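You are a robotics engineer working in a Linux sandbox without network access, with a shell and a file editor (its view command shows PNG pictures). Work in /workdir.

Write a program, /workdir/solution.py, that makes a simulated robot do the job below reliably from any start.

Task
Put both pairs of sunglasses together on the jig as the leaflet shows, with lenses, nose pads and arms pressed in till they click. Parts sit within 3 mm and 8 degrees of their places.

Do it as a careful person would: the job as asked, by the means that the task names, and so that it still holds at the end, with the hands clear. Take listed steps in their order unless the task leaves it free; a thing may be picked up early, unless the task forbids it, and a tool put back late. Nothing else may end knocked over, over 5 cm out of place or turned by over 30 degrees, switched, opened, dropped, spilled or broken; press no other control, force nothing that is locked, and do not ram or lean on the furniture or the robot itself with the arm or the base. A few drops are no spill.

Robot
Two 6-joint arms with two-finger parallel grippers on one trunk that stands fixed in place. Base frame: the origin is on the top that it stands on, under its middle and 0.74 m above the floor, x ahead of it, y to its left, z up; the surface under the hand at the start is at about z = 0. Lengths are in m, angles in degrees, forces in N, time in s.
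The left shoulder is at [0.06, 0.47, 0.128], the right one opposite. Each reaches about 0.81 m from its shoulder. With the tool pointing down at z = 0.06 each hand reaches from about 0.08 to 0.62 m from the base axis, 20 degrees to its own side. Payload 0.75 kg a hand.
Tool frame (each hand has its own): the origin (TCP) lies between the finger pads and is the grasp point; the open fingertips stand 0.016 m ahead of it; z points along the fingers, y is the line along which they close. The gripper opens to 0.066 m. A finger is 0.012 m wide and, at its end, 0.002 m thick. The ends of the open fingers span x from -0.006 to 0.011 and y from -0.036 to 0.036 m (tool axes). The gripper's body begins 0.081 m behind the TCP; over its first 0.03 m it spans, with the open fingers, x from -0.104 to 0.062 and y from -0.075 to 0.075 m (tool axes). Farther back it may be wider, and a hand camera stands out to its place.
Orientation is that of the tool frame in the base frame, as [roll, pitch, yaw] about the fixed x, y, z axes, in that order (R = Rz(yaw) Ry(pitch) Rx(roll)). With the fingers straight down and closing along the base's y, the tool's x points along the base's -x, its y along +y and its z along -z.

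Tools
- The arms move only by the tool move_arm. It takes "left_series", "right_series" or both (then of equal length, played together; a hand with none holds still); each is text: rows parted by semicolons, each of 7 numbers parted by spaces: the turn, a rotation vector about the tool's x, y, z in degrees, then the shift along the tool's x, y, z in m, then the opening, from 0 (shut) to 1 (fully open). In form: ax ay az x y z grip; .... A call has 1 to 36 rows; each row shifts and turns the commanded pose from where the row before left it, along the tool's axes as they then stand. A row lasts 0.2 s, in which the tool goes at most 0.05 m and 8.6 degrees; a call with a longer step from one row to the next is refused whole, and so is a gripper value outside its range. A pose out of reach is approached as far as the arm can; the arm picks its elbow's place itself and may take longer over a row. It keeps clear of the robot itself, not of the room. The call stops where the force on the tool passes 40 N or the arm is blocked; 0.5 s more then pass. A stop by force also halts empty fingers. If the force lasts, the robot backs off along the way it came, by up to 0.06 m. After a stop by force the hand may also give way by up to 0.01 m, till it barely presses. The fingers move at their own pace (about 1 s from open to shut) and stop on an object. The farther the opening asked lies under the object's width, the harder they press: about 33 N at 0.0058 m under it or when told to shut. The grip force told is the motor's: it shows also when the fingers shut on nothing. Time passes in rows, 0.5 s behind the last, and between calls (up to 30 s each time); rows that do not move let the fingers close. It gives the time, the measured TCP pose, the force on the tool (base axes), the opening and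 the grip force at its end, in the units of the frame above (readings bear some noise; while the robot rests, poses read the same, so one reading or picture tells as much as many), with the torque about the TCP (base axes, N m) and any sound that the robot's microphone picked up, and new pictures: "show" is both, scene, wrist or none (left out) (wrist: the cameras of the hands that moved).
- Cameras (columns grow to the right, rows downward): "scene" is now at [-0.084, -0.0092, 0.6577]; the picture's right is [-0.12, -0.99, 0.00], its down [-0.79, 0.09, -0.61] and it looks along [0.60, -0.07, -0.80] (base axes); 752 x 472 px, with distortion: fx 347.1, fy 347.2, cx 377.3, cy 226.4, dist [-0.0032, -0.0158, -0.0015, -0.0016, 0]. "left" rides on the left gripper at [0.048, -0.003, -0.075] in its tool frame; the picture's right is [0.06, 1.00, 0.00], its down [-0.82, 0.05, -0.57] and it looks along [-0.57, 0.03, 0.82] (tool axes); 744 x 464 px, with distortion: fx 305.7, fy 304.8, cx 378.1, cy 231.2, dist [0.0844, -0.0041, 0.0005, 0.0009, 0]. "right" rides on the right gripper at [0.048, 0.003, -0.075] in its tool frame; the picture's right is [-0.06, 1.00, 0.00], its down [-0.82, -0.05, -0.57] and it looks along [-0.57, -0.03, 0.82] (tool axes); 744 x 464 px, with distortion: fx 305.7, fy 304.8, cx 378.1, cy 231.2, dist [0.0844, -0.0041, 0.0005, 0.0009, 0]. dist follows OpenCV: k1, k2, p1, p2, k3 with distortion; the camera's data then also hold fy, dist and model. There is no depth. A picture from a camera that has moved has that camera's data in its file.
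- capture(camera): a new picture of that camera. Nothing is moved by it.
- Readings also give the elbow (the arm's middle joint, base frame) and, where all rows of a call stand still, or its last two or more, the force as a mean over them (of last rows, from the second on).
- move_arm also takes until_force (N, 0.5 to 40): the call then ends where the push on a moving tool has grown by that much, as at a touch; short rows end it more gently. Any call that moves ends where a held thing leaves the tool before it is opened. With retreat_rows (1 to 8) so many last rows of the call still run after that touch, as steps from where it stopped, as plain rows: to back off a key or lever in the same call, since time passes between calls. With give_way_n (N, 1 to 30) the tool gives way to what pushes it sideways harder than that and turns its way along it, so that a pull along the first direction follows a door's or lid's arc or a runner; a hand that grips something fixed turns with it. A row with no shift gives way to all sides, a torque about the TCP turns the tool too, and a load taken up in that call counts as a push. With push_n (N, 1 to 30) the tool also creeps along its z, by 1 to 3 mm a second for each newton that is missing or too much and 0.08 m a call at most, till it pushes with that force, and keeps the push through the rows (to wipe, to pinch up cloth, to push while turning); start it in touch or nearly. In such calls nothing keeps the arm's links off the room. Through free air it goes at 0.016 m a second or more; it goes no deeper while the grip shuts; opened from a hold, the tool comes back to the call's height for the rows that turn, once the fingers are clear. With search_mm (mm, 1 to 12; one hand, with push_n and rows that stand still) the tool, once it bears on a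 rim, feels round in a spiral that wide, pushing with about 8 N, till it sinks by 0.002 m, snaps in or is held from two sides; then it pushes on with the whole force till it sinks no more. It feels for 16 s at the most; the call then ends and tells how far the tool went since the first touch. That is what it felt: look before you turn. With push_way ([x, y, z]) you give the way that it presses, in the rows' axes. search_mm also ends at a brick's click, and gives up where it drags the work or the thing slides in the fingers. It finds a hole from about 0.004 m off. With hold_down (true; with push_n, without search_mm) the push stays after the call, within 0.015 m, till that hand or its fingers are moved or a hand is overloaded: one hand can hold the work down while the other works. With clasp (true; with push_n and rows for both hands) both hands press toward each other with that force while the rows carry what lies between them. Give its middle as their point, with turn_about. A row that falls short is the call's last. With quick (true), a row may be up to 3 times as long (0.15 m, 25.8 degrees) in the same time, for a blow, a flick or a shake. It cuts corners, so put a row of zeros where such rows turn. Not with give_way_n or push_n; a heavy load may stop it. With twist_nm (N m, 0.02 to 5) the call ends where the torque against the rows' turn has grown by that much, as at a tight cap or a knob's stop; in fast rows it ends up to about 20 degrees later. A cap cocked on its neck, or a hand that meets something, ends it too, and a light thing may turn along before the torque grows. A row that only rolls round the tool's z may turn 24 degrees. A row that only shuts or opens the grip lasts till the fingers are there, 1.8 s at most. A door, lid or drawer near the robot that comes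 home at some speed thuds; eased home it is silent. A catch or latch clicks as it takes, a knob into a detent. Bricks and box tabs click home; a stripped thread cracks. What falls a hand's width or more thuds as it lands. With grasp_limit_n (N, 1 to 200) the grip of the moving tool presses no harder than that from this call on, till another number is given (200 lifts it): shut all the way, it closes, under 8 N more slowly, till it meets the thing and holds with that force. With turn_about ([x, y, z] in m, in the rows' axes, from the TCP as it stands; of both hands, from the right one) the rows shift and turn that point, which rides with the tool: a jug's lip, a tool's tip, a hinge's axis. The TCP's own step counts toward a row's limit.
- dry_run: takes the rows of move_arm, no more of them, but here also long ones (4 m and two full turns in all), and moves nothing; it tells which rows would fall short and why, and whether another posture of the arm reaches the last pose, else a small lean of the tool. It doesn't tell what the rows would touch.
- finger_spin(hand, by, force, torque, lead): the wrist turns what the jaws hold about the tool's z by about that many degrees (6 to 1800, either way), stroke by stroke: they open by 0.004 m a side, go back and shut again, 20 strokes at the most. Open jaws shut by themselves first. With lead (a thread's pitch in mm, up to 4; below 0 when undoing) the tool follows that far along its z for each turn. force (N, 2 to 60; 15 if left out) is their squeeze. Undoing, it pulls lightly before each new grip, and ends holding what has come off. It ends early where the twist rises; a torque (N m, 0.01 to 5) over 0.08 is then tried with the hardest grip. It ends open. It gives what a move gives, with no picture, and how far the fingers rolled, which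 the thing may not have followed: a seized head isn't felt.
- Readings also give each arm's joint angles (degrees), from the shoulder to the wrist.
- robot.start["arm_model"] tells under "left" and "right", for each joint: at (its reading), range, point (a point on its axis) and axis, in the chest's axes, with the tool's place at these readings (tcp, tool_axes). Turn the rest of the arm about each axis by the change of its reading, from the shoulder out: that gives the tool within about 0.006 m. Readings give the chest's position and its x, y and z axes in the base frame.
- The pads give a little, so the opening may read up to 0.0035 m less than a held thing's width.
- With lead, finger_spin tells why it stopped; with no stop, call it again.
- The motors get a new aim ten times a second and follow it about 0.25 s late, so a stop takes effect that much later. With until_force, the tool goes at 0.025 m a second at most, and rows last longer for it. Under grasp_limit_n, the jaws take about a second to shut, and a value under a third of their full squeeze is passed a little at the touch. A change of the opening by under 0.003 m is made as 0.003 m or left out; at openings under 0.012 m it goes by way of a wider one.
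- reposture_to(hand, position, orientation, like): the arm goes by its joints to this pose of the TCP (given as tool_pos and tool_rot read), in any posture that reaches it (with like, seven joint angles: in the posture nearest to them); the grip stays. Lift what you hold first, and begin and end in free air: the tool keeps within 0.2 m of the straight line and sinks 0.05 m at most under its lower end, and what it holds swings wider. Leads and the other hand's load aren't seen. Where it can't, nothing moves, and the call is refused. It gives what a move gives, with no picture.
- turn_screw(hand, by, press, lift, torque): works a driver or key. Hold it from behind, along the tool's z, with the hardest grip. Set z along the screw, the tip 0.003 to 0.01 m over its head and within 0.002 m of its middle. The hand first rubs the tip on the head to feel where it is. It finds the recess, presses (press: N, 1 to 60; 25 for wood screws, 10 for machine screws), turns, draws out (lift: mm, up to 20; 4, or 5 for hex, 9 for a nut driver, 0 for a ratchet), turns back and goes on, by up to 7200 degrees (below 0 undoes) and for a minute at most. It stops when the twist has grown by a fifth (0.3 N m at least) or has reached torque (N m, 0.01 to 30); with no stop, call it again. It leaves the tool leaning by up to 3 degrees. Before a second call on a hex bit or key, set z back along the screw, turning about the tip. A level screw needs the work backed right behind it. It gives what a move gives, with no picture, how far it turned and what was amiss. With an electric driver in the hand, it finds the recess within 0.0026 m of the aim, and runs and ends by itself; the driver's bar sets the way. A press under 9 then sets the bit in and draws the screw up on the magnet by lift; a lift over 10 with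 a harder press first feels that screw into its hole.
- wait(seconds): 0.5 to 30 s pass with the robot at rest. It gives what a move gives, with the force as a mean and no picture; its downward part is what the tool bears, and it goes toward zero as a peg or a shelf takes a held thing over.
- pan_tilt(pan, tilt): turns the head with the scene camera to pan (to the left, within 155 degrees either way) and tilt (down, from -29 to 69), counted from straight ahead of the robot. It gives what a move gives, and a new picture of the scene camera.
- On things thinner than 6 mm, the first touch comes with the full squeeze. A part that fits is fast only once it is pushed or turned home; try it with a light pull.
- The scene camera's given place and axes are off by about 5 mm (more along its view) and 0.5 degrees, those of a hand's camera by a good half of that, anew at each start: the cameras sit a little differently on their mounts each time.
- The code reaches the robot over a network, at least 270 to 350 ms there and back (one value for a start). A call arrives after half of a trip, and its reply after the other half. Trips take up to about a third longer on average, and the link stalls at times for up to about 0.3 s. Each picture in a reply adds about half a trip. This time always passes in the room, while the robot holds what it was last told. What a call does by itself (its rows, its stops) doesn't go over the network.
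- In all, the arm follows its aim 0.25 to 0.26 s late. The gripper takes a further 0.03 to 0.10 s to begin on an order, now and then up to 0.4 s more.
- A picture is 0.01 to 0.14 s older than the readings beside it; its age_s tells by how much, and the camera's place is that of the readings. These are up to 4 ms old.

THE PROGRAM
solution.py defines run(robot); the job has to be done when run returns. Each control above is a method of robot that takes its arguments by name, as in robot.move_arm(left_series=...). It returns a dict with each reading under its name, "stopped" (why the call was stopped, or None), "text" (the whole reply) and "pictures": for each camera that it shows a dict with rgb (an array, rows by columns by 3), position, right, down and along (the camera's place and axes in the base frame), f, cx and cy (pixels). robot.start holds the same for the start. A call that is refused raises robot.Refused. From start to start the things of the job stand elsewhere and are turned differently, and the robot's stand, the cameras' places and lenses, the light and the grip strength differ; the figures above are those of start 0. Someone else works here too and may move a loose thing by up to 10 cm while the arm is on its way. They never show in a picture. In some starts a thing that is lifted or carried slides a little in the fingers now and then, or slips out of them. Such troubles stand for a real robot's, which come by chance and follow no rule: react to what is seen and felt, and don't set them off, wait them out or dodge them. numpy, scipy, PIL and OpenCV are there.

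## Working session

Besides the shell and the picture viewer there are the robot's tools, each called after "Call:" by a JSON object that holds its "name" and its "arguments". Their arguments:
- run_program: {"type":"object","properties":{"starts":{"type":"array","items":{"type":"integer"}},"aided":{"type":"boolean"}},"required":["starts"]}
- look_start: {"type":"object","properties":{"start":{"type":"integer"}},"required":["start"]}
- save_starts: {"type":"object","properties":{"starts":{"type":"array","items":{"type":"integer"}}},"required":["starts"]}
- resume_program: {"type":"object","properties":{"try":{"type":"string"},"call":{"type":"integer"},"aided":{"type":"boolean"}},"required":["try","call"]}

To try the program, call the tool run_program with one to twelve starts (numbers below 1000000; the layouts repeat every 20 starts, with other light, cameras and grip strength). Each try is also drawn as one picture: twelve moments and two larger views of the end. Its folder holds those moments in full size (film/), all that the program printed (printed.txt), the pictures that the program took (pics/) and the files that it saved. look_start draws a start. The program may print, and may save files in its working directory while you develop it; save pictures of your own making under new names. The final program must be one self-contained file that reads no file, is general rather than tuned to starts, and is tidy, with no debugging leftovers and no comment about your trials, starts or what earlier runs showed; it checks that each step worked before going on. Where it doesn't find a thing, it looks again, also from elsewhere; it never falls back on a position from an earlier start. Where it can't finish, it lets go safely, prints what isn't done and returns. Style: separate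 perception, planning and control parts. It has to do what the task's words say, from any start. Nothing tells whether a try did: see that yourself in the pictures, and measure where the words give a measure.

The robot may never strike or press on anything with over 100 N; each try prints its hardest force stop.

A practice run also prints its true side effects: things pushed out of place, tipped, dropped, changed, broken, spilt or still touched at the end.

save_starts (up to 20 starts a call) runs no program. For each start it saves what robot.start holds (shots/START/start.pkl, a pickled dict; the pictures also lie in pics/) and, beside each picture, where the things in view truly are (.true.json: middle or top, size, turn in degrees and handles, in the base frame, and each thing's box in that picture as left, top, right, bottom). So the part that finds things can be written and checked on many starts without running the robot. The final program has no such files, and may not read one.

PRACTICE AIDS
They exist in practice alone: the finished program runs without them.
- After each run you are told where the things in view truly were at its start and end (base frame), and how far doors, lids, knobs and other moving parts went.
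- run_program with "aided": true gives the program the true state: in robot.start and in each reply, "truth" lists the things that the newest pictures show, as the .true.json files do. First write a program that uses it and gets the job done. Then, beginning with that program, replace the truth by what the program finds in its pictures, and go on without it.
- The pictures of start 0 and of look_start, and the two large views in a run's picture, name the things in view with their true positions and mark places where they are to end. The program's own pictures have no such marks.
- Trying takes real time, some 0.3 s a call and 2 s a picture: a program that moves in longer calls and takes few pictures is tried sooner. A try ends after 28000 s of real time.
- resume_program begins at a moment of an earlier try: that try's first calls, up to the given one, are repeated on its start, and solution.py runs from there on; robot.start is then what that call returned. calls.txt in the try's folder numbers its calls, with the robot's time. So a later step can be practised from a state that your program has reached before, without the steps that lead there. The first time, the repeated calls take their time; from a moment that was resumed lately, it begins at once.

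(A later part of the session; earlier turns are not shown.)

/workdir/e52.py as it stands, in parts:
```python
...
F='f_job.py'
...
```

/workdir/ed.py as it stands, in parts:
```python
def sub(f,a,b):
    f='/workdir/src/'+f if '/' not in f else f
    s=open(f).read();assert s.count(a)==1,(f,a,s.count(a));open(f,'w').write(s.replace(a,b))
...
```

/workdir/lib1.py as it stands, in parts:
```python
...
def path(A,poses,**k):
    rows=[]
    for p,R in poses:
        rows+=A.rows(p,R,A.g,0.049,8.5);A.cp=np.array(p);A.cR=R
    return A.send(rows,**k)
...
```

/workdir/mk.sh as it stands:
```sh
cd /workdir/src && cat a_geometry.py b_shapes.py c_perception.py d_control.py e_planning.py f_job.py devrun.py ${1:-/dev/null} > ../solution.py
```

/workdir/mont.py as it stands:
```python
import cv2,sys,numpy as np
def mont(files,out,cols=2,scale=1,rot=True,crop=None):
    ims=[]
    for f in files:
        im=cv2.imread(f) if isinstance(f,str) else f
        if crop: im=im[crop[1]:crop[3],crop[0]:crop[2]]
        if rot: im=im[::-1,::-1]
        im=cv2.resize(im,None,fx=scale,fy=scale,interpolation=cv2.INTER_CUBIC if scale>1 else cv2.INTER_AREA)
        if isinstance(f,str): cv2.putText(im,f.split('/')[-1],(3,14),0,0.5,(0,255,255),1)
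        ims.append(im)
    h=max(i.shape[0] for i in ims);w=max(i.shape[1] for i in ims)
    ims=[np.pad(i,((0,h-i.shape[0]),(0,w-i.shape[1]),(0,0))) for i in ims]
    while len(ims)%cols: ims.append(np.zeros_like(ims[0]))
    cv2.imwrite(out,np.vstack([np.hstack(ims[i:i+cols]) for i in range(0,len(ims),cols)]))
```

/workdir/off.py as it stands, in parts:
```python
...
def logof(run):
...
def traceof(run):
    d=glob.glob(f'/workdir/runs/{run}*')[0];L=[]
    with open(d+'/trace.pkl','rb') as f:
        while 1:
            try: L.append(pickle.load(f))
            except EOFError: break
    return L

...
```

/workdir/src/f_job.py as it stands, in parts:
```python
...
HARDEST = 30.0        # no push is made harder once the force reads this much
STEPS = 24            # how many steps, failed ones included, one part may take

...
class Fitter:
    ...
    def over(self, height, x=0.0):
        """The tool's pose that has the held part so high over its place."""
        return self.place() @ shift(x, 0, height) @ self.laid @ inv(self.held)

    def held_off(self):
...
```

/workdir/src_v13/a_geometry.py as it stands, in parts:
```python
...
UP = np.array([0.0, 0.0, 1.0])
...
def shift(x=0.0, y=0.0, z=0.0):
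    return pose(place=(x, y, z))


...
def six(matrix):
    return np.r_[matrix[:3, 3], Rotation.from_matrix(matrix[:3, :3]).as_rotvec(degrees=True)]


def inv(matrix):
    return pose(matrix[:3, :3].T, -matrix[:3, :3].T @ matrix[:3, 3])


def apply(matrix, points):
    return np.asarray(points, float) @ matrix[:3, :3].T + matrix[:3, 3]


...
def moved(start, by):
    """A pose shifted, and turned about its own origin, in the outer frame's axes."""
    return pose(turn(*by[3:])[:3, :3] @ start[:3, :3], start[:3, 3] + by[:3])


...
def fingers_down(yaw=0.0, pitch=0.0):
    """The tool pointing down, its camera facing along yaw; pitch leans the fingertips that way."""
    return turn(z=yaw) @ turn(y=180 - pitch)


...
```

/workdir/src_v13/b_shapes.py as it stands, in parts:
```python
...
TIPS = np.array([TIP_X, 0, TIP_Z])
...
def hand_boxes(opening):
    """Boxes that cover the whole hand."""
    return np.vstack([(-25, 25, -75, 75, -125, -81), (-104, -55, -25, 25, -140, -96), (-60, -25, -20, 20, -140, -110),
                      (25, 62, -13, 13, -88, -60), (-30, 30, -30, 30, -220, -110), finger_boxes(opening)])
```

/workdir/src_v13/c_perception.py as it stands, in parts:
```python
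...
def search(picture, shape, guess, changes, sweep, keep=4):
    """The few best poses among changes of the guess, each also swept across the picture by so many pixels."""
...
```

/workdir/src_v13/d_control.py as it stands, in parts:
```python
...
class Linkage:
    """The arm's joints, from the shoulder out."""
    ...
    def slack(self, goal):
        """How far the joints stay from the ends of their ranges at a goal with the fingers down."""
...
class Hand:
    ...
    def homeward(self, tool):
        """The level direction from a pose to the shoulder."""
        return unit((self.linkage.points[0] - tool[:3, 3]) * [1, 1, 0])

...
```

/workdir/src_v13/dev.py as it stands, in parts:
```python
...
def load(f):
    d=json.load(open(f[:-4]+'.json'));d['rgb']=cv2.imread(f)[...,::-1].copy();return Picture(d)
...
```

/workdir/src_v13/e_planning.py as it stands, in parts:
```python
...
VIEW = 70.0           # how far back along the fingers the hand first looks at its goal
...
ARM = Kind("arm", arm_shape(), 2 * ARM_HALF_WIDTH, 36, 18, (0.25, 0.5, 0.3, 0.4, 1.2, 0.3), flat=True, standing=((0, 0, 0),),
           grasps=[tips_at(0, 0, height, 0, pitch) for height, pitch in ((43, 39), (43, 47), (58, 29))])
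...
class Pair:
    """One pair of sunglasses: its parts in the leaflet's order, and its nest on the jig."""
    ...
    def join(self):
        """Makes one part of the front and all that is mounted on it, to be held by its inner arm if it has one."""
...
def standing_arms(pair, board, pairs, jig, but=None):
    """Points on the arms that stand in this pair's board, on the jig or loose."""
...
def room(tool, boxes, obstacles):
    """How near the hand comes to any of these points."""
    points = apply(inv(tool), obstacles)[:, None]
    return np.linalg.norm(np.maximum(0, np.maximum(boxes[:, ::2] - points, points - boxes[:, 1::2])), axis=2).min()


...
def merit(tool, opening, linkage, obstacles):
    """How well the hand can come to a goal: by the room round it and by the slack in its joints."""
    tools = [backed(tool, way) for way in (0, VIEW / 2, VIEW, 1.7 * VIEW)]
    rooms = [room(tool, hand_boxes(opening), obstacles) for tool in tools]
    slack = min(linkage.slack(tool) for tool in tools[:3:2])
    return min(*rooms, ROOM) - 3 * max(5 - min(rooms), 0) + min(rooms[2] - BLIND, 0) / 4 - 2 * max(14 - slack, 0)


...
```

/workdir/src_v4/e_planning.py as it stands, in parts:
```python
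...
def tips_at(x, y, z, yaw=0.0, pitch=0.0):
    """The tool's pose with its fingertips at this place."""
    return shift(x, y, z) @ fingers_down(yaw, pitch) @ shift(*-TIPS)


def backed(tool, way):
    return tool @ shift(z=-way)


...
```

View /workdir/pics/a.png

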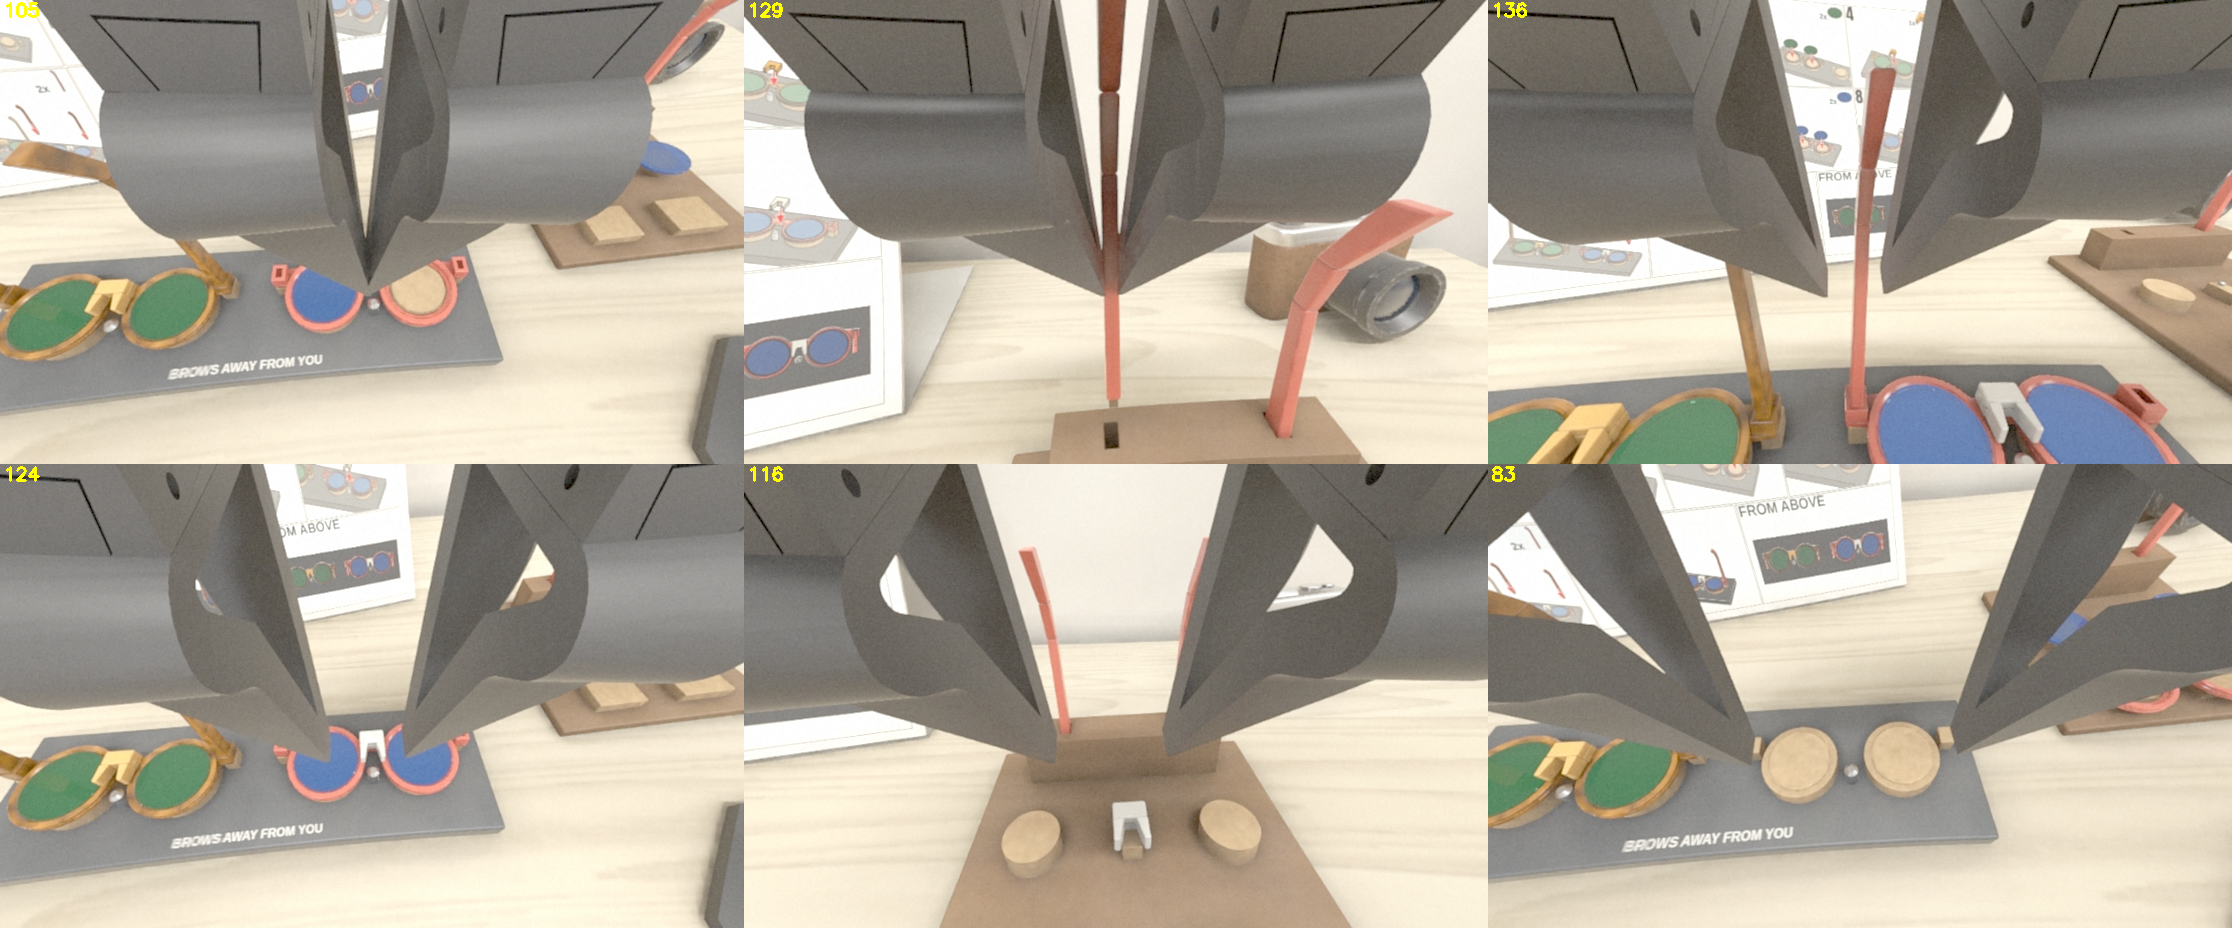

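View /workdir/pics/b.png

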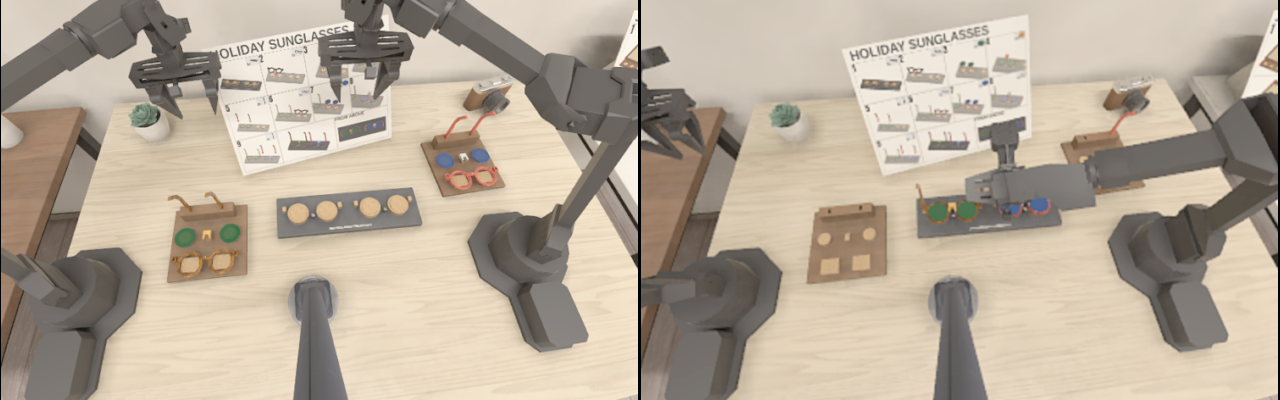

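```bash
cd /workdir && cat > t29.py <<'E'
from off import *
import re
for d in sorted(glob.glob('runs/05[23]*')):
    run=os.path.basename(d);T=open(d+'/dev.txt').read()
    m=re.search(r'== coral arm \[13.05 65.55(.*?)\n== ',T,re.S)
    if not m or 'snap' not in m[1]: continue
    a,b=m[1].split('heard: snap',1);n0=[int(x) for x in re.findall(r'(\d+) jig',a)];n1=[int(x) for x in re.findall(r'(\d+) jig',b)][:4]
    g=re.findall(r'margin \d+ \[(.*?)\]',a)[-1].split()
    L=logof(run);out=[]
    for n in [n0[0],n0[-1]]+n1:
        e=[e for e in L if e['n']==n][0]
        A=sorted([t for t in e['truth'] if t['name']=='tortoiseshell sunglasses arm'],key=lambda t:t['centre'][1]);F=[t for t in e['truth'] if t['name']=='tortoiseshell sunglasses front']
        f=lambda t:'%d,%d,%d/%s/%s'%(*[round(1000*x) for x in t['centre']],round(t['yaw']+90),t['tilt'])
        out.append((f(A[0]) if A else '-')+' '+(f(F[0]) if F else '-'))
    print(run[-3:],g[2],' | '.join(o if o!=p else '=' for o,p in zip(out,[0]+out)))
E
python t29.py
```

```text
200 56.5 353,20,103/0/0 350,86,36/1/0 | = | = | =
201 56.5 353,70,103/1/0 350,136,36/1/0 | = | = | =
202 56.5 352,20,103/1/0 350,86,36/1/0 | = | = | =
203 56.5 353,21,103/0/0 350,86,36/1/0 | = | = | =
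204 73.5 203,-80,103/1/0 200,-14,36/1/0 | = | 199,-78,105/0/1 199,-14,37/-1/1 | 201,-80,103/0/0 200,-14,36/0/0 | = | =
205 56.5 351,-31,103/-1/0 350,34,36/0/0 | = | = | =
206 73.5 350,-80,103/-1/0 350,-14,36/-1/0 | = | 351,-79,103/-1/0 350,-14,36/-1/0 | = | = | =
207 56.5 351,20,103/0/0 350,86,36/0/0 | = | = | =
208 56.5 351,-80,103/-1/0 350,-14,36/0/0 | = | = | = | =
209 73.5 302,-81,103/-1/0 301,-16,36/0/0 | = | 299,-78,105/-2/1 299,-14,36/-1/1 | 300,-79,103/-1/0 299,-14,36/-1/0 | = | =
210 56.5 351,19,103/1/0 350,85,36/-1/0 | = | = | =
211 56.5 352,120,103/0/0 351,185,36/0/0 | = | = | = | =
212 73.5 252,-80,103/0/0 250,-15,36/1/0 | = | 251,-79,104/-1/0 250,-14,36/0/0 | 251,-79,103/-1/0 250,-14,36/0/0 | = | =
213 56.5 352,20,103/1/0 350,85,36/1/0 | = | = | =
214 56.5 364,-72,106/7/0 354,-7,38/8/0 | = | = | =
215 56.5 301,-30,103/-1/0 300,35,36/-1/0 | = | = | =
216 56.5 301,70,103/0/0 300,136,36/0/0 | = | = | =
217 56.5 303,20,103/1/0 300,85,36/1/0 | = | = | =
218 73.5 352,-31,103/-1/0 351,34,36/0/0 | = | 350,-29,104/-2/0 350,36,36/-1/0 | 351,-29,103/-1/0 350,36,36/-1/0 | = | =
219 73.5 302,-31,103/0/0 300,34,36/0/0 | = | 301,-29,103/-1/0 300,36,36/-1/0 | = | = | =
```

```bash
cd /workdir && cat > t30.py <<'E'
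from off import *
exec(open('/workdir/src/d_control.py').read());exec(open('/workdir/src/e_planning.py').read())
import json
np.set_printoptions(precision=0,suppress=True,linewidth=200)
runs={int(d[-3:])%20:os.path.basename(d) for d in sorted(glob.glob('runs/05[67]*'))}
GR=eval(sys.argv[1]) if len(sys.argv)>1 else ((43,39),(43,47),(58,29))
for k in range(20):
    L=logof(runs[k]);st=pickle.load(open(f'shots/{k}/start.pkl','rb'));lk=Linkage(st,'right')
    board=[e for e in L if e['name']=='board' and e['side']=='right'][3]['pose'];jig=[e for e in L if e['name']=='jig' and e['side']=='right'][2]['pose']
    pairs=[Pair("tortoiseshell","green","orange",1),Pair("coral","blue","white",-1)]
    for p in pairs[0].parts+pairs[1].parts[:4]: p.state='mounted'
    part=pairs[1].parts[4];obs=standing_arms(pairs[1],board,pairs,jig,part);src=board@shift(*part.on_board);tgt=jig@shift(*pairs[1].nest+part.on_front)
    row=[]
    for h,pi in GR:
        g=tips_at(0,0,h,0,pi)
        row.append('%d/%d'%(h,pi)+str(np.array([min(lk.slack(backed(src@g,w)) for w in (0,VIEW)),min(lk.slack(backed(tgt@g,w)) for w in (0,VIEW)),min(room(backed(tgt@g,w),hand_boxes(18),obs) for w in (0,35,70)),merit(src@g,36,lk,obs),merit(tgt@g,18,lk,obs)])))
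    print(k,jig[:2,3],' '.join(row))
E
python t30.py
```

```text
0 [348.   5.] 43/39[29. 39.  8. 11.  7.] 43/47[33. 39. 11. 16. 11.] 58/29[32. 39.  7. 13.  3.]
1 [348.  59.] 43/39[39. 31.  8. 11.  7.] 43/47[43. 31. 11. 16. 11.] 58/29[38. 27.  7. 13.  3.]
2 [348.   7.] 43/39[26. 40.  8. 11.  7.] 43/47[31. 40. 11. 16. 11.] 58/29[29. 40.  7. 13.  3.]
3 [349.   6.] 43/39[ 7. 40.  8. -4.  7.] 43/47[11. 40. 11.  9. 11.] 58/29[17. 40.  7. 13.  3.]
4 [ 207. -109.] 43/39[ 6. 50.  8. -4.  7.] 43/47[ 7. 47. 11.  1. 11.] 58/29[20. 49.  7. 13.  3.]
5 [351. -48.] 43/39[29. 45.  8. 11.  7.] 43/47[29. 46. 11. 16. 11.] 58/29[31. 48.  7. 13.  3.]
6 [348. -97.] 43/39[  2.  39.   8. -12.   7.] 43/47[ 4. 40. 11. -3. 11.] 58/29[17. 43.  7. 13.  3.]
7 [349.   1.] 43/39[14. 40.  8. 11.  7.] 43/47[17. 40. 11. 16. 11.] 58/29[22. 40.  7. 13.  3.]
8 [346. -92.] 43/39[16. 36.  8. 11.  7.] 43/47[19. 37. 11. 16. 11.] 58/29[22. 40.  7. 13.  3.]
9 [ 301. -104.] 43/39[ -1.  44.   8. -20.   7.] 43/47[-15.  46.  11. -42.  11.] 58/29[17. 47.  7. 13.  3.]
10 [341.  -3.] 43/39[ 8. 41.  8. -1.  7.] 43/47[10. 41. 11.  8. 11.] 58/29[19. 41.  7. 13.  3.]
11 [350.  98.] 43/39[30. 15.  8. 11.  7.] 43/47[34. 19. 11. 16. 11.] 58/29[ 33. -30.   7.  13. -85.]
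12 [ 251. -104.] 43/39[  1.  48.   8. -15.   7.] 43/47[-16.  51.  11. -44.  11.] 58/29[18. 50.  7. 13.  3.]
13 [352.   0.] 43/39[36. 39.  8. 11.  7.] 43/47[35. 38. 11. 16. 11.] 58/29[37. 38.  7. 13.  3.]
14 [ 347. -109.] 43/39[17. 42.  8. 11.  7.] 43/47[19. 42. 11. 16. 11.] 58/29[25. 48.  7. 13.  3.]
15 [306. -52.] 43/39[16. 49.  8. 11.  7.] 43/47[20. 48. 11. 16. 11.] 58/29[23. 50.  7. 13.  3.]
16 [298.  48.] 43/39[30. 34.  8. 11.  7.] 43/47[34. 34. 11. 16. 11.] 58/29[33. 31.  7. 13.  3.]
17 [302.  -5.] 43/39[34. 43.  8. 11.  7.] 43/47[38. 42. 11. 16. 11.] 58/29[36. 43.  7. 13.  3.]
18 [345. -58.] 43/39[ -1.  43.   8. -20.   7.] 43/47[-15.  43.  11. -42.  11.] 58/29[17. 49.  7. 13.  3.]
19 [301. -45.] 43/39[ -4.  48.   8. -26.   7.] 43/47[-19.  49.  11. -50.  11.] 58/29[14. 51.  7. 13.  3.]
```

```bash
cd /workdir && cat > t31.py <<'E'
from off import *
import re
rows=[]
for d in sorted(glob.glob('runs/05[23467]*')):
    run=os.path.basename(d);T=open(d+'/dev.txt').read();L=logof(run)
    for m in re.finditer(r'== (\w+) arm \[ *13.05 +(-?65.55)(.*?)(?=\n== |\Z)',T,re.S):
        if 'snap' not in m[3] or 'reseat' in m[3]: continue
        a,b=m[3].split('heard: snap',1);n0=int(re.findall(r'(\d+) jig',a.split('   sink')[-2])[-1]);n1=[int(x) for x in re.findall(r'(\d+) jig',b)][:2]
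        g=float(re.findall(r'margin \d+ \[(.*?)\]',a)[-1].split()[4])
        get=lambda n,name:[e for e in L if e['n']==n and e['name']==name][0]
        r=[]
        for n in (n0,*n1):
            e=get(n,'front');Tt=inv(e['pose'])@e['tool'];s=six(Tt@inv(fingers_down(0,180-g)))
            r+=[apply(Tt,TIPS)[1]-float(m[2]),s[3],s[5],apply(Tt,[-15,0,-66])[1]-float(m[2])]
        h=six(inv(get(n0,'front')['pose'])@get(n0,'held')['pose'])
        rows.append((m[1][0],float(m[2])>0,180-g,get(n0,'jig')['pose'][1,3],h[3],*r))
for key in sorted({r[:3] for r in rows}):
    A=np.array([r[3:] for r in rows if r[:3]==key]);print(key,len(A));print('  mean',A.mean(0));print('  std ',A.std(0))
E
python t31.py
```

```text
Traceback (most recent call last):
  File "/workdir/t31.py", line 13, in <module>
    e=get(n,'front');Tt=inv(e['pose'])@e['tool'];s=six(Tt@inv(fingers_down(0,180-g)))
  File "/workdir/t31.py", line 10, in <lambda>
    get=lambda n,name:[e for e in L if e['n']==n and e['name']==name][0]
                      ~~~~~~~~~~~~~~~~~~~~~~~~~~~~~~~~~~~~~~~~~~~~~~~^^^
IndexError: list index out of range
```

```bash
cd /workdir && sed -i "s/n0=int(re.findall(r'(\\\\d+) jig'/n0=int(re.findall(r'(\\\\d+) front'/; s/n1=\[int(x) for x in re.findall(r'(\\\\d+) jig',b)\]\[:2\]/n1=[int(x) for x in re.findall(r'(\\\\d+) front',b)][:1]/" t31.py && sed -i "s/        g=float/        if not n1: continue\n        g=float/" t31.py && python t31.py
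```

```text
('c', False, 29.0) 27
  mean [-56.31  -0.05   0.31  -0.92  -0.07   1.63   2.43  -2.66   0.23   6.08]
  std  [46.23  0.33  0.51  0.39  0.59  0.89  0.93  0.68  1.06  1.68]
('c', False, 39.0) 21
  mean [16.5   0.02  0.29 -0.44 -0.05  0.9   0.66 -2.05 -0.21  3.48]
  std  [40.93  0.36  0.4   0.38  0.73  0.88  1.18  0.57  0.79  1.34]
('c', False, 47.0) 6
  mean [-103.34    0.08    0.29   -0.02    0.27    0.09    1.3    -1.77    0.96    2.64]
  std  [3.22 0.52 0.42 0.44 0.8  0.9  1.13 0.53 0.96 1.29]
('c', True, 29.0) 16
  mean [-91.14  -0.09   0.31  -0.69  -0.05   1.3    2.36  -2.06  -0.12   5.3 ]
  std  [23.17  0.26  0.39  0.19  0.52  0.45  0.85  0.57  0.6   1.23]
('c', True, 47.0) 40
  mean [-8.06 -0.05  0.13 -0.14  0.36  0.01  1.01 -1.31  0.21  2.42]
  std  [57.03  0.35  0.34  0.38  0.4   0.75  1.46  0.43  0.69  1.55]
('t', False, 29.0) 9
  mean [31.66  0.23 -0.27 -0.66 -1.07  1.1  -2.02  0.09 -1.12 -1.69]
  std  [41.95  0.2   0.18  0.25  0.35  0.42  1.56  0.45  0.51  1.1 ]
('t', False, 39.0) 3
  mean [-101.43   -0.14   -0.08   -0.5    -0.66    1.     -2.43    0.15   -0.59   -2.24]
  std  [0.16 0.16 0.17 0.1  0.09 0.35 2.04 0.46 0.47 1.54]
('t', False, 47.0) 43
  mean [-39.79   0.04  -0.18   0.04  -0.31   0.03  -0.51   0.98  -0.22  -1.5 ]
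  std  [52.08  0.24  0.3   0.27  0.43  0.56  1.26  0.46  0.59  1.12]
('t', True, 29.0) 11
  mean [-20.33   0.05  -0.29  -0.76  -0.77   1.09  -1.83   0.73  -1.21  -2.37]
  std  [50.15  0.28  0.39  0.48  0.54  0.91  1.7   0.55  0.62  1.86]
('t', True, 39.0) 38
  mean [-47.33   0.06  -0.33  -0.37  -0.54   0.5   -0.55   1.32  -0.61  -1.89]
  std  [51.01  0.35  0.36  0.39  0.48  0.75  1.02  0.49  0.71  1.32]
('t', True, 47.0) 6
  mean [49.43  0.02 -0.32  0.03 -0.56  0.11  0.51  1.52 -0.25 -1.12]
  std  [38.88  0.47  0.41  0.5   0.46  0.76  1.11  0.62  0.53  1.43]
```

```bash
cd /workdir && cat > t32.py <<'E'
from off import *
run,t0,t1=sys.argv[1],float(sys.argv[2]),float(sys.argv[3])
L=logof(run);e=[e for e in L if e['name']=='front' and e['time']<=t0+.1][-1];F=e['pose']
for r in traceof(run):
    if t0-.1<=r['t']<=t1:
        T=inv(F)@r['pose'];print(r['t'],'%.0f'%r['opening'],'tips',apply(T,TIPS),'rot',six(T@inv(fingers_down(0,29)))[3:],'j',r['joints'][[0,1,3,4,5,6]],'lead',r['lead'],r['force'])
E
python t32.py 057_start244 1495 1521
```

```text
1498.0 4 tips [12.26 66.09 68.72] rot [-0.88 -0.42 -0.15] j [ 81.    7.  108.6 -33.   67.5  98. ] lead [-0.24  0.06 -0.2   0.47 -0.14 -0.69] [-0.11 -1.98  0.98]
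1499.7 4 tips [12.35 67.15 67.34] rot [-0.88 -0.33  0.06] j [ 81.    7.2 108.6 -33.   67.2  97.9] lead [-0.04  0.21 -0.04  0.43  0.14 -0.55] [-0.27 -0.75  1.8 ]
1501.4 4 tips [11.75 66.02 64.42] rot [-1.49 -0.24  0.02] j [ 81.    7.5 108.6 -32.9  67.4  97.8] lead [-0.01  0.17 -0.12  0.35 -0.03 -0.54] [-0.4  -3.63 -0.14]
1503.1 4 tips [11.62 65.85 62.72] rot [-1.92 -0.16  0.18] j [ 81.    7.8 108.6 -32.9  67.4  97.6] lead [-0.05  0.1  -0.14  0.28 -0.12 -0.28] [ 0.   -1.38  2.97]
1504.8 4 tips [11.64 66.26 62.54] rot [-1.91 -0.36  0.27] j [ 81.1   7.9 108.6 -33.1  67.4  97.7] lead [-0.09  0.39  0.13  0.71 -0.12 -0.43] [-0.77 -1.95  8.66]
1506.5 4 tips [11.95 66.57 62.35] rot [-1.99 -0.47  0.32] j [ 81.1   8.  108.6 -33.2  67.4  97.7] lead [-0.1   0.8   0.31  1.01 -0.21 -0.41] [-0.22 -0.89 13.1 ]
1508.2 4 tips [12.02 66.98 61.67] rot [-2.08 -0.48  0.47] j [ 81.2   8.2 108.6 -33.3  67.3  97.7] lead [-0.02  0.96  0.53  1.24 -0.18 -0.32] [-0.59 -1.55 14.72]
1509.4 4 tips [11.93 67.27 61.78] rot [-2.07 -0.58  0.46] j [ 81.2   8.2 108.6 -33.3  67.3  97.7] lead [-0.07  1.26  0.67  1.54 -0.29 -0.42] [0.  1.5 4.7]
1510.9 18 tips [11.7  67.18 61.77] rot [-1.91 -0.46  0.27] j [ 81.2   8.2 108.6 -33.3  67.3  98. ] lead [-0.04  0.07 -0.05  0.65 -0.   -0.61] [0.23 0.95 1.49]
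1513.3 18 tips [ 1.65 67.76 80.53] rot [-2.08 -0.38  0.47] j [ 82.7   6.7 106.5 -32.2  71.   96.9] lead [-1.61  1.36  2.12 -0.29 -3.72  0.39] [-0.4 -0.2 -4.1]
1514.5 18 tips [ 1.54 68.05 81.14] rot [-2.   -0.37  0.42] j [ 82.7   6.7 106.5 -32.2  71.   96.9] lead [ 0.12 -0.71 -0.29  0.43 -0.04 -0.13] [ 0.42  1.1  -3.55]
1518.2 18 tips [-11.03  63.48 100.78] rot [-0.09 -0.32  0.49] j [ 84.7   3.4 106.7 -31.6  73.   97.7] lead [-1.84  2.56 -0.43 -0.11 -1.98 -0.93] [-0.2  3.6 -0.5]
1519.5 18 tips [-11.02  63.28 100.98] rot [-0.09 -0.32  0.49] j [ 84.7   3.4 106.7 -31.6  73.   97.7] lead [-0.07 -0.98  0.47  0.45 -0.34 -0.19] [ 0.94  4.75 -1.31]
```

```bash
cd /workdir && PYTHONPATH=/workdir python - <<'E'
from ed import *
f='f_job.py'
sub(f,'''        """The tool's pose that has the held part so high over its place."""
        return self.place() @ shift(x, 0, height) @ self.laid @ inv(self.held)
''','''        """The tool's pose that has the held part so high over its place. An arm leans so that it will sink in upright."""
        place = self.place() @ shift(x, 0, height)
        lean = SINKING_TURN * np.cross(UP, self.hand.homeward(place)) * (self.part.kind is ARM)
        return moved(place, np.r_[0, 0, 0, lean]) @ self.laid @ inv(self.held)
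''')
sub(f,'''STEPS = 24 ''','''SINKING_TURN = 1.5    # how far the shoulder turns in letting an arm down into its socket
STEPS = 24 ''')
E
sh mk.sh && python mock.py 4 | tail -2
```

```text
Both pairs are put together.
calls 450 time 852
```

Call:
{"name": "run_program", "arguments": {"starts": [264,266,269,272,258,259,256,268], "aided": true}}

```text
start 264: the program ran to its end; ended at 1480 s after 801 calls; force stops 0; side effects: none; picture: runs/058_start264/film.png
truly, at the start (base frame, m): tortoiseshell sunglasses front middle [0.104, 0.225, 0.026], turned -89.0 degrees; coral sunglasses front middle [0.258, -0.427, 0.026], turned -86.0 degrees; green lens middle [0.166, 0.276, 0.023], turned -89.0 degrees; green lens middle [0.167, 0.176, 0.023], turned -89.0 degrees; orange nose pad middle [0.166, 0.226, 0.025], turned -89.0 degrees; tortoiseshell sunglasses arm middle [0.21, 0.261, 0.08], turned -89.0 degrees; tortoiseshell sunglasses arm middle [0.211, 0.191, 0.08], turned -89.0 degrees; blue lens middle [0.317, -0.373, 0.023], turned -86.0 degrees; blue lens middle [0.325, -0.472, 0.023], turned -86.0 degrees; white nose pad middle [0.32, -0.422, 0.025], turned -86.0 degrees; coral sunglasses arm middle [0.362, -0.384, 0.08], turned -86.0 degrees; coral sunglasses arm middle [0.367, -0.454, 0.08], turned -86.0 degrees; sunglasses jig middle [0.2, -0.1, 0.018], turned -90.0 degrees; leaflet middle [0.469, -0.03, 0.133], turned -78.0 degrees; tortoiseshell parts board middle [0.159, 0.226, 0.022], turned -89.0 degrees; succulent middle [0.5, 0.4, 0.053], turned -75.0 degrees
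truly, at the end (base frame, m): tortoiseshell sunglasses front middle [0.2, -0.015, 0.036], turned -89.0 degrees; coral sunglasses front middle [0.2, -0.185, 0.036], turned -92.0 degrees; green lens middle [0.199, 0.019, 0.034], turned 79.0 degrees; green lens middle [0.2, -0.048, 0.034], turned 103.0 degrees; orange nose pad middle [0.205, -0.015, 0.041], turned -89.0 degrees; tortoiseshell sunglasses arm middle [0.2, 0.051, 0.103], turned -89.0 degrees; tortoiseshell sunglasses arm middle [0.202, -0.081, 0.103], turned -88.0 degrees; blue lens middle [0.201, -0.152, 0.034], turned 76.0 degrees; blue lens middle [0.199, -0.219, 0.034], turned 131.0 degrees; white nose pad middle [0.205, -0.185, 0.041], turned -91.0 degrees; coral sunglasses arm middle [0.203, -0.12, 0.103], turned -88.0 degrees; coral sunglasses arm middle [0.2, -0.251, 0.103], turned -89.0 degrees; coral parts board middle [0.311, -0.424, 0.022], turned -86.0 degrees; succulent middle [0.5, 0.4, 0.053], turned -75.0 degrees; tortoiseshell parts board middle [0.157, 0.225, 0.022], turned -89.0 degrees; camera middle [0.51, -0.57, 0.044], turned -75.0 degrees
Both pairs are put together.

start 266: the program ran to its end; ended at 1598 s after 757 calls; force stops 0; side effects: none; picture: runs/058_start266/film.png
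truly, at the start (base frame, m): tortoiseshell sunglasses front middle [0.31, 0.257, 0.026], turned -98.0 degrees; coral sunglasses front middle [0.321, -0.46, 0.026], turned -66.0 degrees; green lens middle [0.38, 0.297, 0.023], turned -98.0 degrees; green lens middle [0.365, 0.198, 0.023], turned -98.0 degrees; orange nose pad middle [0.372, 0.248, 0.025], turned -98.0 degrees; tortoiseshell sunglasses arm middle [0.421, 0.276, 0.08], turned -98.0 degrees; tortoiseshell sunglasses arm middle [0.411, 0.207, 0.08], turned -98.0 degrees; blue lens middle [0.358, -0.388, 0.023], turned -66.0 degrees; blue lens middle [0.399, -0.48, 0.023], turned -66.0 degrees; white nose pad middle [0.378, -0.434, 0.025], turned -66.0 degrees; coral sunglasses arm middle [0.405, -0.384, 0.08], turned -66.0 degrees; coral sunglasses arm middle [0.433, -0.448, 0.08], turned -66.0 degrees; tortoiseshell parts board middle [0.365, 0.249, 0.022], turned -98.0 degrees; sunglasses jig middle [0.35, -0.1, 0.018], turned -90.0 degrees; leaflet middle [0.635, 0.02, 0.133], turned -84.0 degrees; succulent middle [0.65, 0.4, 0.053], turned -75.0 degrees
truly, at the end (base frame, m): tortoiseshell sunglasses front middle [0.35, -0.014, 0.036], turned -90.0 degrees; coral sunglasses front middle [0.35, -0.186, 0.036], turned -91.0 degrees; green lens middle [0.35, 0.02, 0.034], turned -133.0 degrees; green lens middle [0.35, -0.047, 0.034], turned 103.0 degrees; orange nose pad middle [0.355, -0.014, 0.041], turned -91.0 degrees; tortoiseshell sunglasses arm middle [0.352, 0.052, 0.103], turned -91.0 degrees; tortoiseshell sunglasses arm middle [0.351, -0.079, 0.103], turned -91.0 degrees; blue lens middle [0.351, -0.152, 0.034], turned 77.0 degrees; blue lens middle [0.349, -0.219, 0.034], turned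 132.0 degrees; white nose pad middle [0.355, -0.186, 0.041], turned -91.0 degrees; coral sunglasses arm middle [0.353, -0.12, 0.103], turned -90.0 degrees; coral sunglasses arm middle [0.35, -0.251, 0.103], turned -91.0 degrees; coral parts board middle [0.369, -0.439, 0.022], turned -66.0 degrees; tortoiseshell parts board middle [0.363, 0.25, 0.022], turned -98.0 degrees; sunglasses jig middle [0.35, -0.1, 0.018], turned -90.0 degrees; succulent middle [0.65, 0.4, 0.053], turned -75.0 degrees
Both pairs are put together.

start 269: the program ran to its end; ended at 1435 s after 711 calls; force stops 0; side effects: none; picture: runs/058_start269/film.png
truly, at the start (base frame, m): tortoiseshell sunglasses front middle [0.132, 0.188, 0.026], turned -88.0 degrees; coral sunglasses front middle [0.27, -0.431, 0.026], turned -70.0 degrees; green lens middle [0.194, 0.24, 0.023], turned -88.0 degrees; green lens middle [0.197, 0.14, 0.023], turned -88.0 degrees; orange nose pad middle [0.195, 0.19, 0.025], turned -88.0 degrees; tortoiseshell sunglasses arm middle [0.238, 0.227, 0.08], turned -88.0 degrees; tortoiseshell sunglasses arm middle [0.241, 0.157, 0.08], turned -88.0 degrees; blue lens middle [0.312, -0.362, 0.023], turned -70.0 degrees; blue lens middle [0.347, -0.456, 0.023], turned -70.0 degrees; white nose pad middle [0.329, -0.409, 0.025], turned -70.0 degrees; coral sunglasses arm middle [0.359, -0.361, 0.08], turned -70.0 degrees; coral sunglasses arm middle [0.383, -0.426, 0.08], turned -70.0 degrees; sunglasses jig middle [0.3, -0.1, 0.018], turned -90.0 degrees; tortoiseshell parts board middle [0.187, 0.19, 0.022], turned -88.0 degrees; leaflet middle [0.588, -0.098, 0.133], turned -96.0 degrees; coral parts board middle [0.322, -0.412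, 0.022], turned -70.0 degrees
truly, at the end (base frame, m): tortoiseshell sunglasses front middle [0.299, -0.015, 0.036], turned -91.0 degrees; coral sunglasses front middle [0.3, -0.185, 0.036], turned -91.0 degrees; green lens middle [0.3, 0.019, 0.034], turned 59.0 degrees; green lens middle [0.299, -0.048, 0.034], turned 102.0 degrees; orange nose pad middle [0.305, -0.015, 0.041], turned -91.0 degrees; tortoiseshell sunglasses arm middle [0.302, 0.051, 0.103], turned -91.0 degrees; tortoiseshell sunglasses arm middle [0.3, -0.08, 0.103], turned -91.0 degrees; blue lens middle [0.301, -0.152, 0.034], turned 76.0 degrees; blue lens middle [0.299, -0.219, 0.034], turned 131.0 degrees; white nose pad middle [0.305, -0.186, 0.041], turned -91.0 degrees; coral sunglasses arm middle [0.303, -0.12, 0.103], turned -90.0 degrees; coral sunglasses arm middle [0.3, -0.251, 0.103], turned -89.0 degrees; coral parts board middle [0.319, -0.412, 0.022], turned -69.0 degrees; tortoiseshell parts board middle [0.186, 0.192, 0.022], turned -87.0 degrees; succulent middle [0.6, 0.4, 0.053], turned -75.0 degrees; sunglasses jig middle [0.3, -0.1, 0.018], turned -90.0 degrees
Both pairs are put together.

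start 272: the program ran to its end; ended at 1389 s after 682 calls; force stops 0; side effects: none; picture: runs/058_start272/film.png
truly, at the start (base frame, m): tortoiseshell sunglasses front middle [0.199, 0.218, 0.026], turned -67.0 degrees; coral sunglasses front middle [0.23, -0.449, 0.026], turned -65.0 degrees; green lens middle [0.238, 0.289, 0.023], turned -67.0 degrees; green lens middle [0.277, 0.197, 0.023], turned -67.0 degrees; orange nose pad middle [0.257, 0.242, 0.025], turned -67.0 degrees; tortoiseshell sunglasses arm middle [0.284, 0.292, 0.08], turned -67.0 degrees; tortoiseshell sunglasses arm middle [0.312, 0.228, 0.08], turned -67.0 degrees; blue lens middle [0.265, -0.376, 0.023], turned -65.0 degrees; blue lens middle [0.308, -0.467, 0.023], turned -65.0 degrees; white nose pad middle [0.286, -0.422, 0.025], turned -65.0 degrees; coral sunglasses arm middle [0.312, -0.371, 0.08], turned -65.0 degrees; coral sunglasses arm middle [0.342, -0.435, 0.08], turned -65.0 degrees; sunglasses jig middle [0.25, -0.1, 0.018], turned -90.0 degrees; leaflet middle [0.548, -0.035, 0.133], turned -88.0 degrees; tortoiseshell parts board middle [0.25, 0.24, 0.022], turned -67.0 degrees; coral parts board middle [0.28, -0.425, 0.022], turned -65.0 degrees
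truly, at the end (base frame, m): tortoiseshell sunglasses front middle [0.25, -0.014, 0.036], turned -90.0 degrees; coral sunglasses front middle [0.25, -0.186, 0.036], turned -91.0 degrees; green lens middle [0.25, 0.02, 0.034], turned 89.0 degrees; green lens middle [0.25, -0.047, 0.034], turned 102.0 degrees; orange nose pad middle [0.255, -0.014, 0.041], turned -90.0 degrees; tortoiseshell sunglasses arm middle [0.251, 0.052, 0.103], turned -90.0 degrees; tortoiseshell sunglasses arm middle [0.251, -0.079, 0.103], turned -91.0 degrees; blue lens middle [0.25, -0.152, 0.034], turned 77.0 degrees; blue lens middle [0.249, -0.219, 0.034], turned 132.0 degrees; white nose pad middle [0.255, -0.186, 0.041], turned -91.0 degrees; coral sunglasses arm middle [0.252, -0.12, 0.103], turned -91.0 degrees; coral sunglasses arm middle [0.25, -0.251, 0.103], turned -90.0 degrees; coral parts board middle [0.279, -0.425, 0.022], turned -65.0 degrees; tortoiseshell parts board middle [0.251, 0.241, 0.022], turned -66.0 degrees; succulent middle [0.55, 0.4, 0.053], turned -75.0 degrees; camera middle [0.56, -0.57, 0.044], turned -75.0 degrees
Both pairs are put together.

start 258: the program ran to its end; ended at 1716 s after 805 calls; force stops 0; side effects: none; picture: runs/058_start258/film.png
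truly, at the start (base frame, m): tortoiseshell sunglasses front middle [0.303, 0.24, 0.026], turned -86.0 degrees; coral sunglasses front middle [0.259, -0.414, 0.026], turned -70.0 degrees; green lens middle [0.362, 0.294, 0.023], turned -86.0 degrees; green lens middle [0.369, 0.195, 0.023], turned -86.0 degrees; orange nose pad middle [0.365, 0.245, 0.025], turned -86.0 degrees; tortoiseshell sunglasses arm middle [0.407, 0.282, 0.08], turned -86.0 degrees; tortoiseshell sunglasses arm middle [0.412, 0.213, 0.08], turned -86.0 degrees; blue lens middle [0.301, -0.345, 0.023], turned -70.0 degrees; blue lens middle [0.335, -0.439, 0.023], turned -70.0 degrees; white nose pad middle [0.317, -0.392, 0.025], turned -70.0 degrees; coral sunglasses arm middle [0.348, -0.344, 0.08], turned -70.0 degrees; coral sunglasses arm middle [0.371, -0.41, 0.08], turned -70.0 degrees; sunglasses jig middle [0.35, -0.05, 0.018], turned -90.0 degrees; tortoiseshell parts board middle [0.358, 0.244, 0.022], turned -86.0 degrees; leaflet middle [0.606, -0.028, 0.133], turned -84.0 degrees; coral parts board middle [0.31, -0.395, 0.022], turned -70.0 degrees
truly, at the end (base frame, m): tortoiseshell sunglasses front middle [0.35, 0.036, 0.036], turned -90.0 degrees; coral sunglasses front middle [0.35, -0.135, 0.036], turned -92.0 degrees; green lens middle [0.35, 0.069, 0.034], turned 78.0 degrees; green lens middle [0.35, 0.002, 0.034], turned 102.0 degrees; orange nose pad middle [0.355, 0.036, 0.041], turned -90.0 degrees; tortoiseshell sunglasses arm middle [0.351, 0.101, 0.103], turned -89.0 degrees; tortoiseshell sunglasses arm middle [0.351, -0.029, 0.103], turned -91.0 degrees; blue lens middle [0.351, -0.102, 0.034], turned 77.0 degrees; blue lens middle [0.349, -0.169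, 0.034], turned 131.0 degrees; white nose pad middle [0.355, -0.135, 0.041], turned -92.0 degrees; coral sunglasses arm middle [0.353, -0.07, 0.103], turned -91.0 degrees; coral sunglasses arm middle [0.35, -0.201, 0.103], turned -90.0 degrees; coral parts board middle [0.31, -0.394, 0.022], turned -69.0 degrees; tortoiseshell parts board middle [0.356, 0.243, 0.022], turned -86.0 degrees; succulent middle [0.65, 0.45, 0.053], turned -75.0 degrees
Both pairs are put together.

start 259: the program ran to its end; ended at 1277 s after 656 calls; force stops 0; side effects: none; picture: runs/058_start259/film.png
truly, at the start (base frame, m): tortoiseshell sunglasses front middle [0.225, 0.271, 0.026], turned -62.0 degrees; coral sunglasses front middle [0.277, -0.401, 0.026], turned -65.0 degrees; green lens middle [0.257, 0.345, 0.023], turned -62.0 degrees; green lens middle [0.304, 0.257, 0.023], turned -62.0 degrees; orange nose pad middle [0.28, 0.301, 0.025], turned -62.0 degrees; tortoiseshell sunglasses arm middle [0.303, 0.353, 0.08], turned -62.0 degrees; tortoiseshell sunglasses arm middle [0.336, 0.291, 0.08], turned -62.0 degrees; blue lens middle [0.313, -0.328, 0.023], turned -65.0 degrees; blue lens middle [0.356, -0.419, 0.023], turned -65.0 degrees; white nose pad middle [0.334, -0.374, 0.025], turned -65.0 degrees; coral sunglasses arm middle [0.359, -0.323, 0.08], turned -65.0 degrees; coral sunglasses arm middle [0.389, -0.386, 0.08], turned -65.0 degrees; sunglasses jig middle [0.3, -0.05, 0.018], turned -90.0 degrees; tortoiseshell parts board middle [0.273, 0.297, 0.022], turned -62.0 degrees; leaflet middle [0.569, 0.039, 0.133], turned -97.0 degrees; succulent middle [0.6, 0.45, 0.053], turned -75.0 degrees
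truly, at the end (base frame, m): tortoiseshell sunglasses front middle [0.3, 0.036, 0.036], turned -90.0 degrees; coral sunglasses front middle [0.299, -0.134, 0.036], turned -90.0 degrees; green lens middle [0.3, 0.07, 0.034], turned 77.0 degrees; green lens middle [0.3, 0.003, 0.034], turned 101.0 degrees; orange nose pad middle [0.305, 0.036, 0.041], turned -90.0 degrees; tortoiseshell sunglasses arm middle [0.302, 0.101, 0.103], turned -89.0 degrees; tortoiseshell sunglasses arm middle [0.301, -0.029, 0.103], turned -90.0 degrees; blue lens middle [0.299, -0.101, 0.034], turned 78.0 degrees; blue lens middle [0.299, -0.168, 0.034], turned 132.0 degrees; white nose pad middle [0.305, -0.134, 0.041], turned -90.0 degrees; coral sunglasses arm middle [0.301, -0.069, 0.103], turned -89.0 degrees; coral sunglasses arm middle [0.301, -0.2, 0.103], turned -88.0 degrees; coral parts board middle [0.326, -0.377, 0.022], turned -64.0 degrees; tortoiseshell parts board middle [0.272, 0.298, 0.022], turned -61.0 degrees; succulent middle [0.6, 0.45, 0.053], turned -75.0 degrees; camera middle [0.61, -0.52, 0.044], turned -75.0 degrees
Both pairs are put together.

start 256: the program ran to its end; ended at 1336 s after 667 calls; force stops 0; side effects: none; picture: runs/058_start256/film.png
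truly, at the start (base frame, m): tortoiseshell sunglasses front middle [0.305, 0.325, 0.026], turned -90.0 degrees; coral sunglasses front middle [0.164, -0.261, 0.026], turned -80.0 degrees; green lens middle [0.368, 0.376, 0.023], turned -90.0 degrees; green lens middle [0.369, 0.276, 0.023], turned -90.0 degrees; orange nose pad middle [0.368, 0.326, 0.025], turned -90.0 degrees; tortoiseshell sunglasses arm middle [0.412, 0.361, 0.08], turned -90.0 degrees; tortoiseshell sunglasses arm middle [0.413, 0.291, 0.08], turned -90.0 degrees; blue lens middle [0.218, -0.202, 0.023], turned -80.0 degrees; blue lens middle [0.235, -0.3, 0.023], turned -80.0 degrees; white nose pad middle [0.226, -0.251, 0.025], turned -80.0 degrees; coral sunglasses arm middle [0.264, -0.209, 0.08], turned -80.0 degrees; coral sunglasses arm middle [0.276, -0.278, 0.08], turned -80.0 degrees; camera middle [0.61, -0.42, 0.044], turned -75.0 degrees; tortoiseshell parts board middle [0.36, 0.326, 0.022], turned -90.0 degrees; coral parts board middle [0.218, -0.252, 0.022], turned -80.0 degrees; sunglasses jig middle [0.3, 0.05, 0.018], turned -90.0 degrees
truly, at the end (base frame, m): tortoiseshell sunglasses front middle [0.3, 0.136, 0.036], turned -89.0 degrees; coral sunglasses front middle [0.3, -0.036, 0.036], turned -89.0 degrees; green lens middle [0.299, 0.169, 0.034], turned 79.0 degrees; green lens middle [0.301, 0.102, 0.034], turned 103.0 degrees; orange nose pad middle [0.305, 0.136, 0.041], turned -89.0 degrees; tortoiseshell sunglasses arm middle [0.3, 0.202, 0.103], turned -90.0 degrees; tortoiseshell sunglasses arm middle [0.303, 0.07, 0.103], turned -88.0 degrees; blue lens middle [0.299, -0.002, 0.034], turned 79.0 degrees; blue lens middle [0.301, -0.069, 0.034],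 turned 132.0 degrees; white nose pad middle [0.305, -0.036, 0.041], turned -89.0 degrees; coral sunglasses arm middle [0.3, 0.03, 0.103], turned -88.0 degrees; coral sunglasses arm middle [0.303, -0.101, 0.103], turned -88.0 degrees; tortoiseshell parts board middle [0.356, 0.326, 0.022], turned -89.0 degrees; coral parts board middle [0.22, -0.252, 0.022], turned -80.0 degrees; succulent middle [0.6, 0.55, 0.053], turned -75.0 degrees; camera middle [0.61, -0.42, 0.044], turned -75.0 degrees
Both pairs are put together.

start 268: the program ran to its end; ended at 1412 s after 703 calls; force stops 0; side effects: none; picture: runs/058_start268/film.png
truly, at the start (base frame, m): tortoiseshell sunglasses front middle [0.34, 0.211, 0.026], turned -52.0 degrees; coral sunglasses front middle [0.208, -0.409, 0.026], turned -97.0 degrees; green lens middle [0.359, 0.289, 0.023], turned -52.0 degrees; green lens middle [0.421, 0.211, 0.023], turned -52.0 degrees; orange nose pad middle [0.389, 0.25, 0.025], turned -52.0 degrees; tortoiseshell sunglasses arm middle [0.403, 0.305, 0.08], turned -52.0 degrees; tortoiseshell sunglasses arm middle [0.446, 0.25, 0.08], turned -52.0 degrees; blue lens middle [0.277, -0.367, 0.023], turned -97.0 degrees; blue lens middle [0.264, -0.466, 0.023], turned -97.0 degrees; white nose pad middle [0.27, -0.417, 0.025], turned -97.0 degrees; coral sunglasses arm middle [0.319, -0.387, 0.08], turned -97.0 degrees; coral sunglasses arm middle [0.31, -0.457, 0.08], turned -97.0 degrees; sunglasses jig middle [0.35, -0.1, 0.018], turned -90.0 degrees; tortoiseshell parts board middle [0.384, 0.245, 0.022], turned -52.0 degrees; leaflet middle [0.543, -0.132, 0.133], turned -91.0 degrees; coral parts board middle [0.263, -0.416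, 0.022], turned -97.0 degrees
truly, at the end (base frame, m): tortoiseshell sunglasses front middle [0.35, -0.016, 0.036], turned -90.0 degrees; coral sunglasses front middle [0.35, -0.186, 0.036], turned -90.0 degrees; green lens middle [0.35, 0.018, 0.034], turned -120.0 degrees; green lens middle [0.35, -0.049, 0.034], turned 102.0 degrees; orange nose pad middle [0.355, -0.016, 0.041], turned -90.0 degrees; tortoiseshell sunglasses arm middle [0.351, 0.049, 0.103], turned -89.0 degrees; tortoiseshell sunglasses arm middle [0.351, -0.081, 0.103], turned -90.0 degrees; blue lens middle [0.35, -0.152, 0.034], turned 77.0 degrees; blue lens middle [0.35, -0.219, 0.034], turned 132.0 degrees; white nose pad middle [0.355, -0.186, 0.041], turned -90.0 degrees; coral sunglasses arm middle [0.351, -0.121, 0.103], turned -89.0 degrees; coral sunglasses arm middle [0.352, -0.252, 0.103], turned -87.0 degrees; coral parts board middle [0.263, -0.417, 0.022], turned -98.0 degrees; tortoiseshell parts board middle [0.383, 0.245, 0.022], turned -52.0 degrees; sunglasses jig middle [0.35, -0.1, 0.018], turned -90.0 degrees; leaflet middle [0.543, -0.132, 0.133], turned -91.0 degrees
Both pairs are put together.
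```

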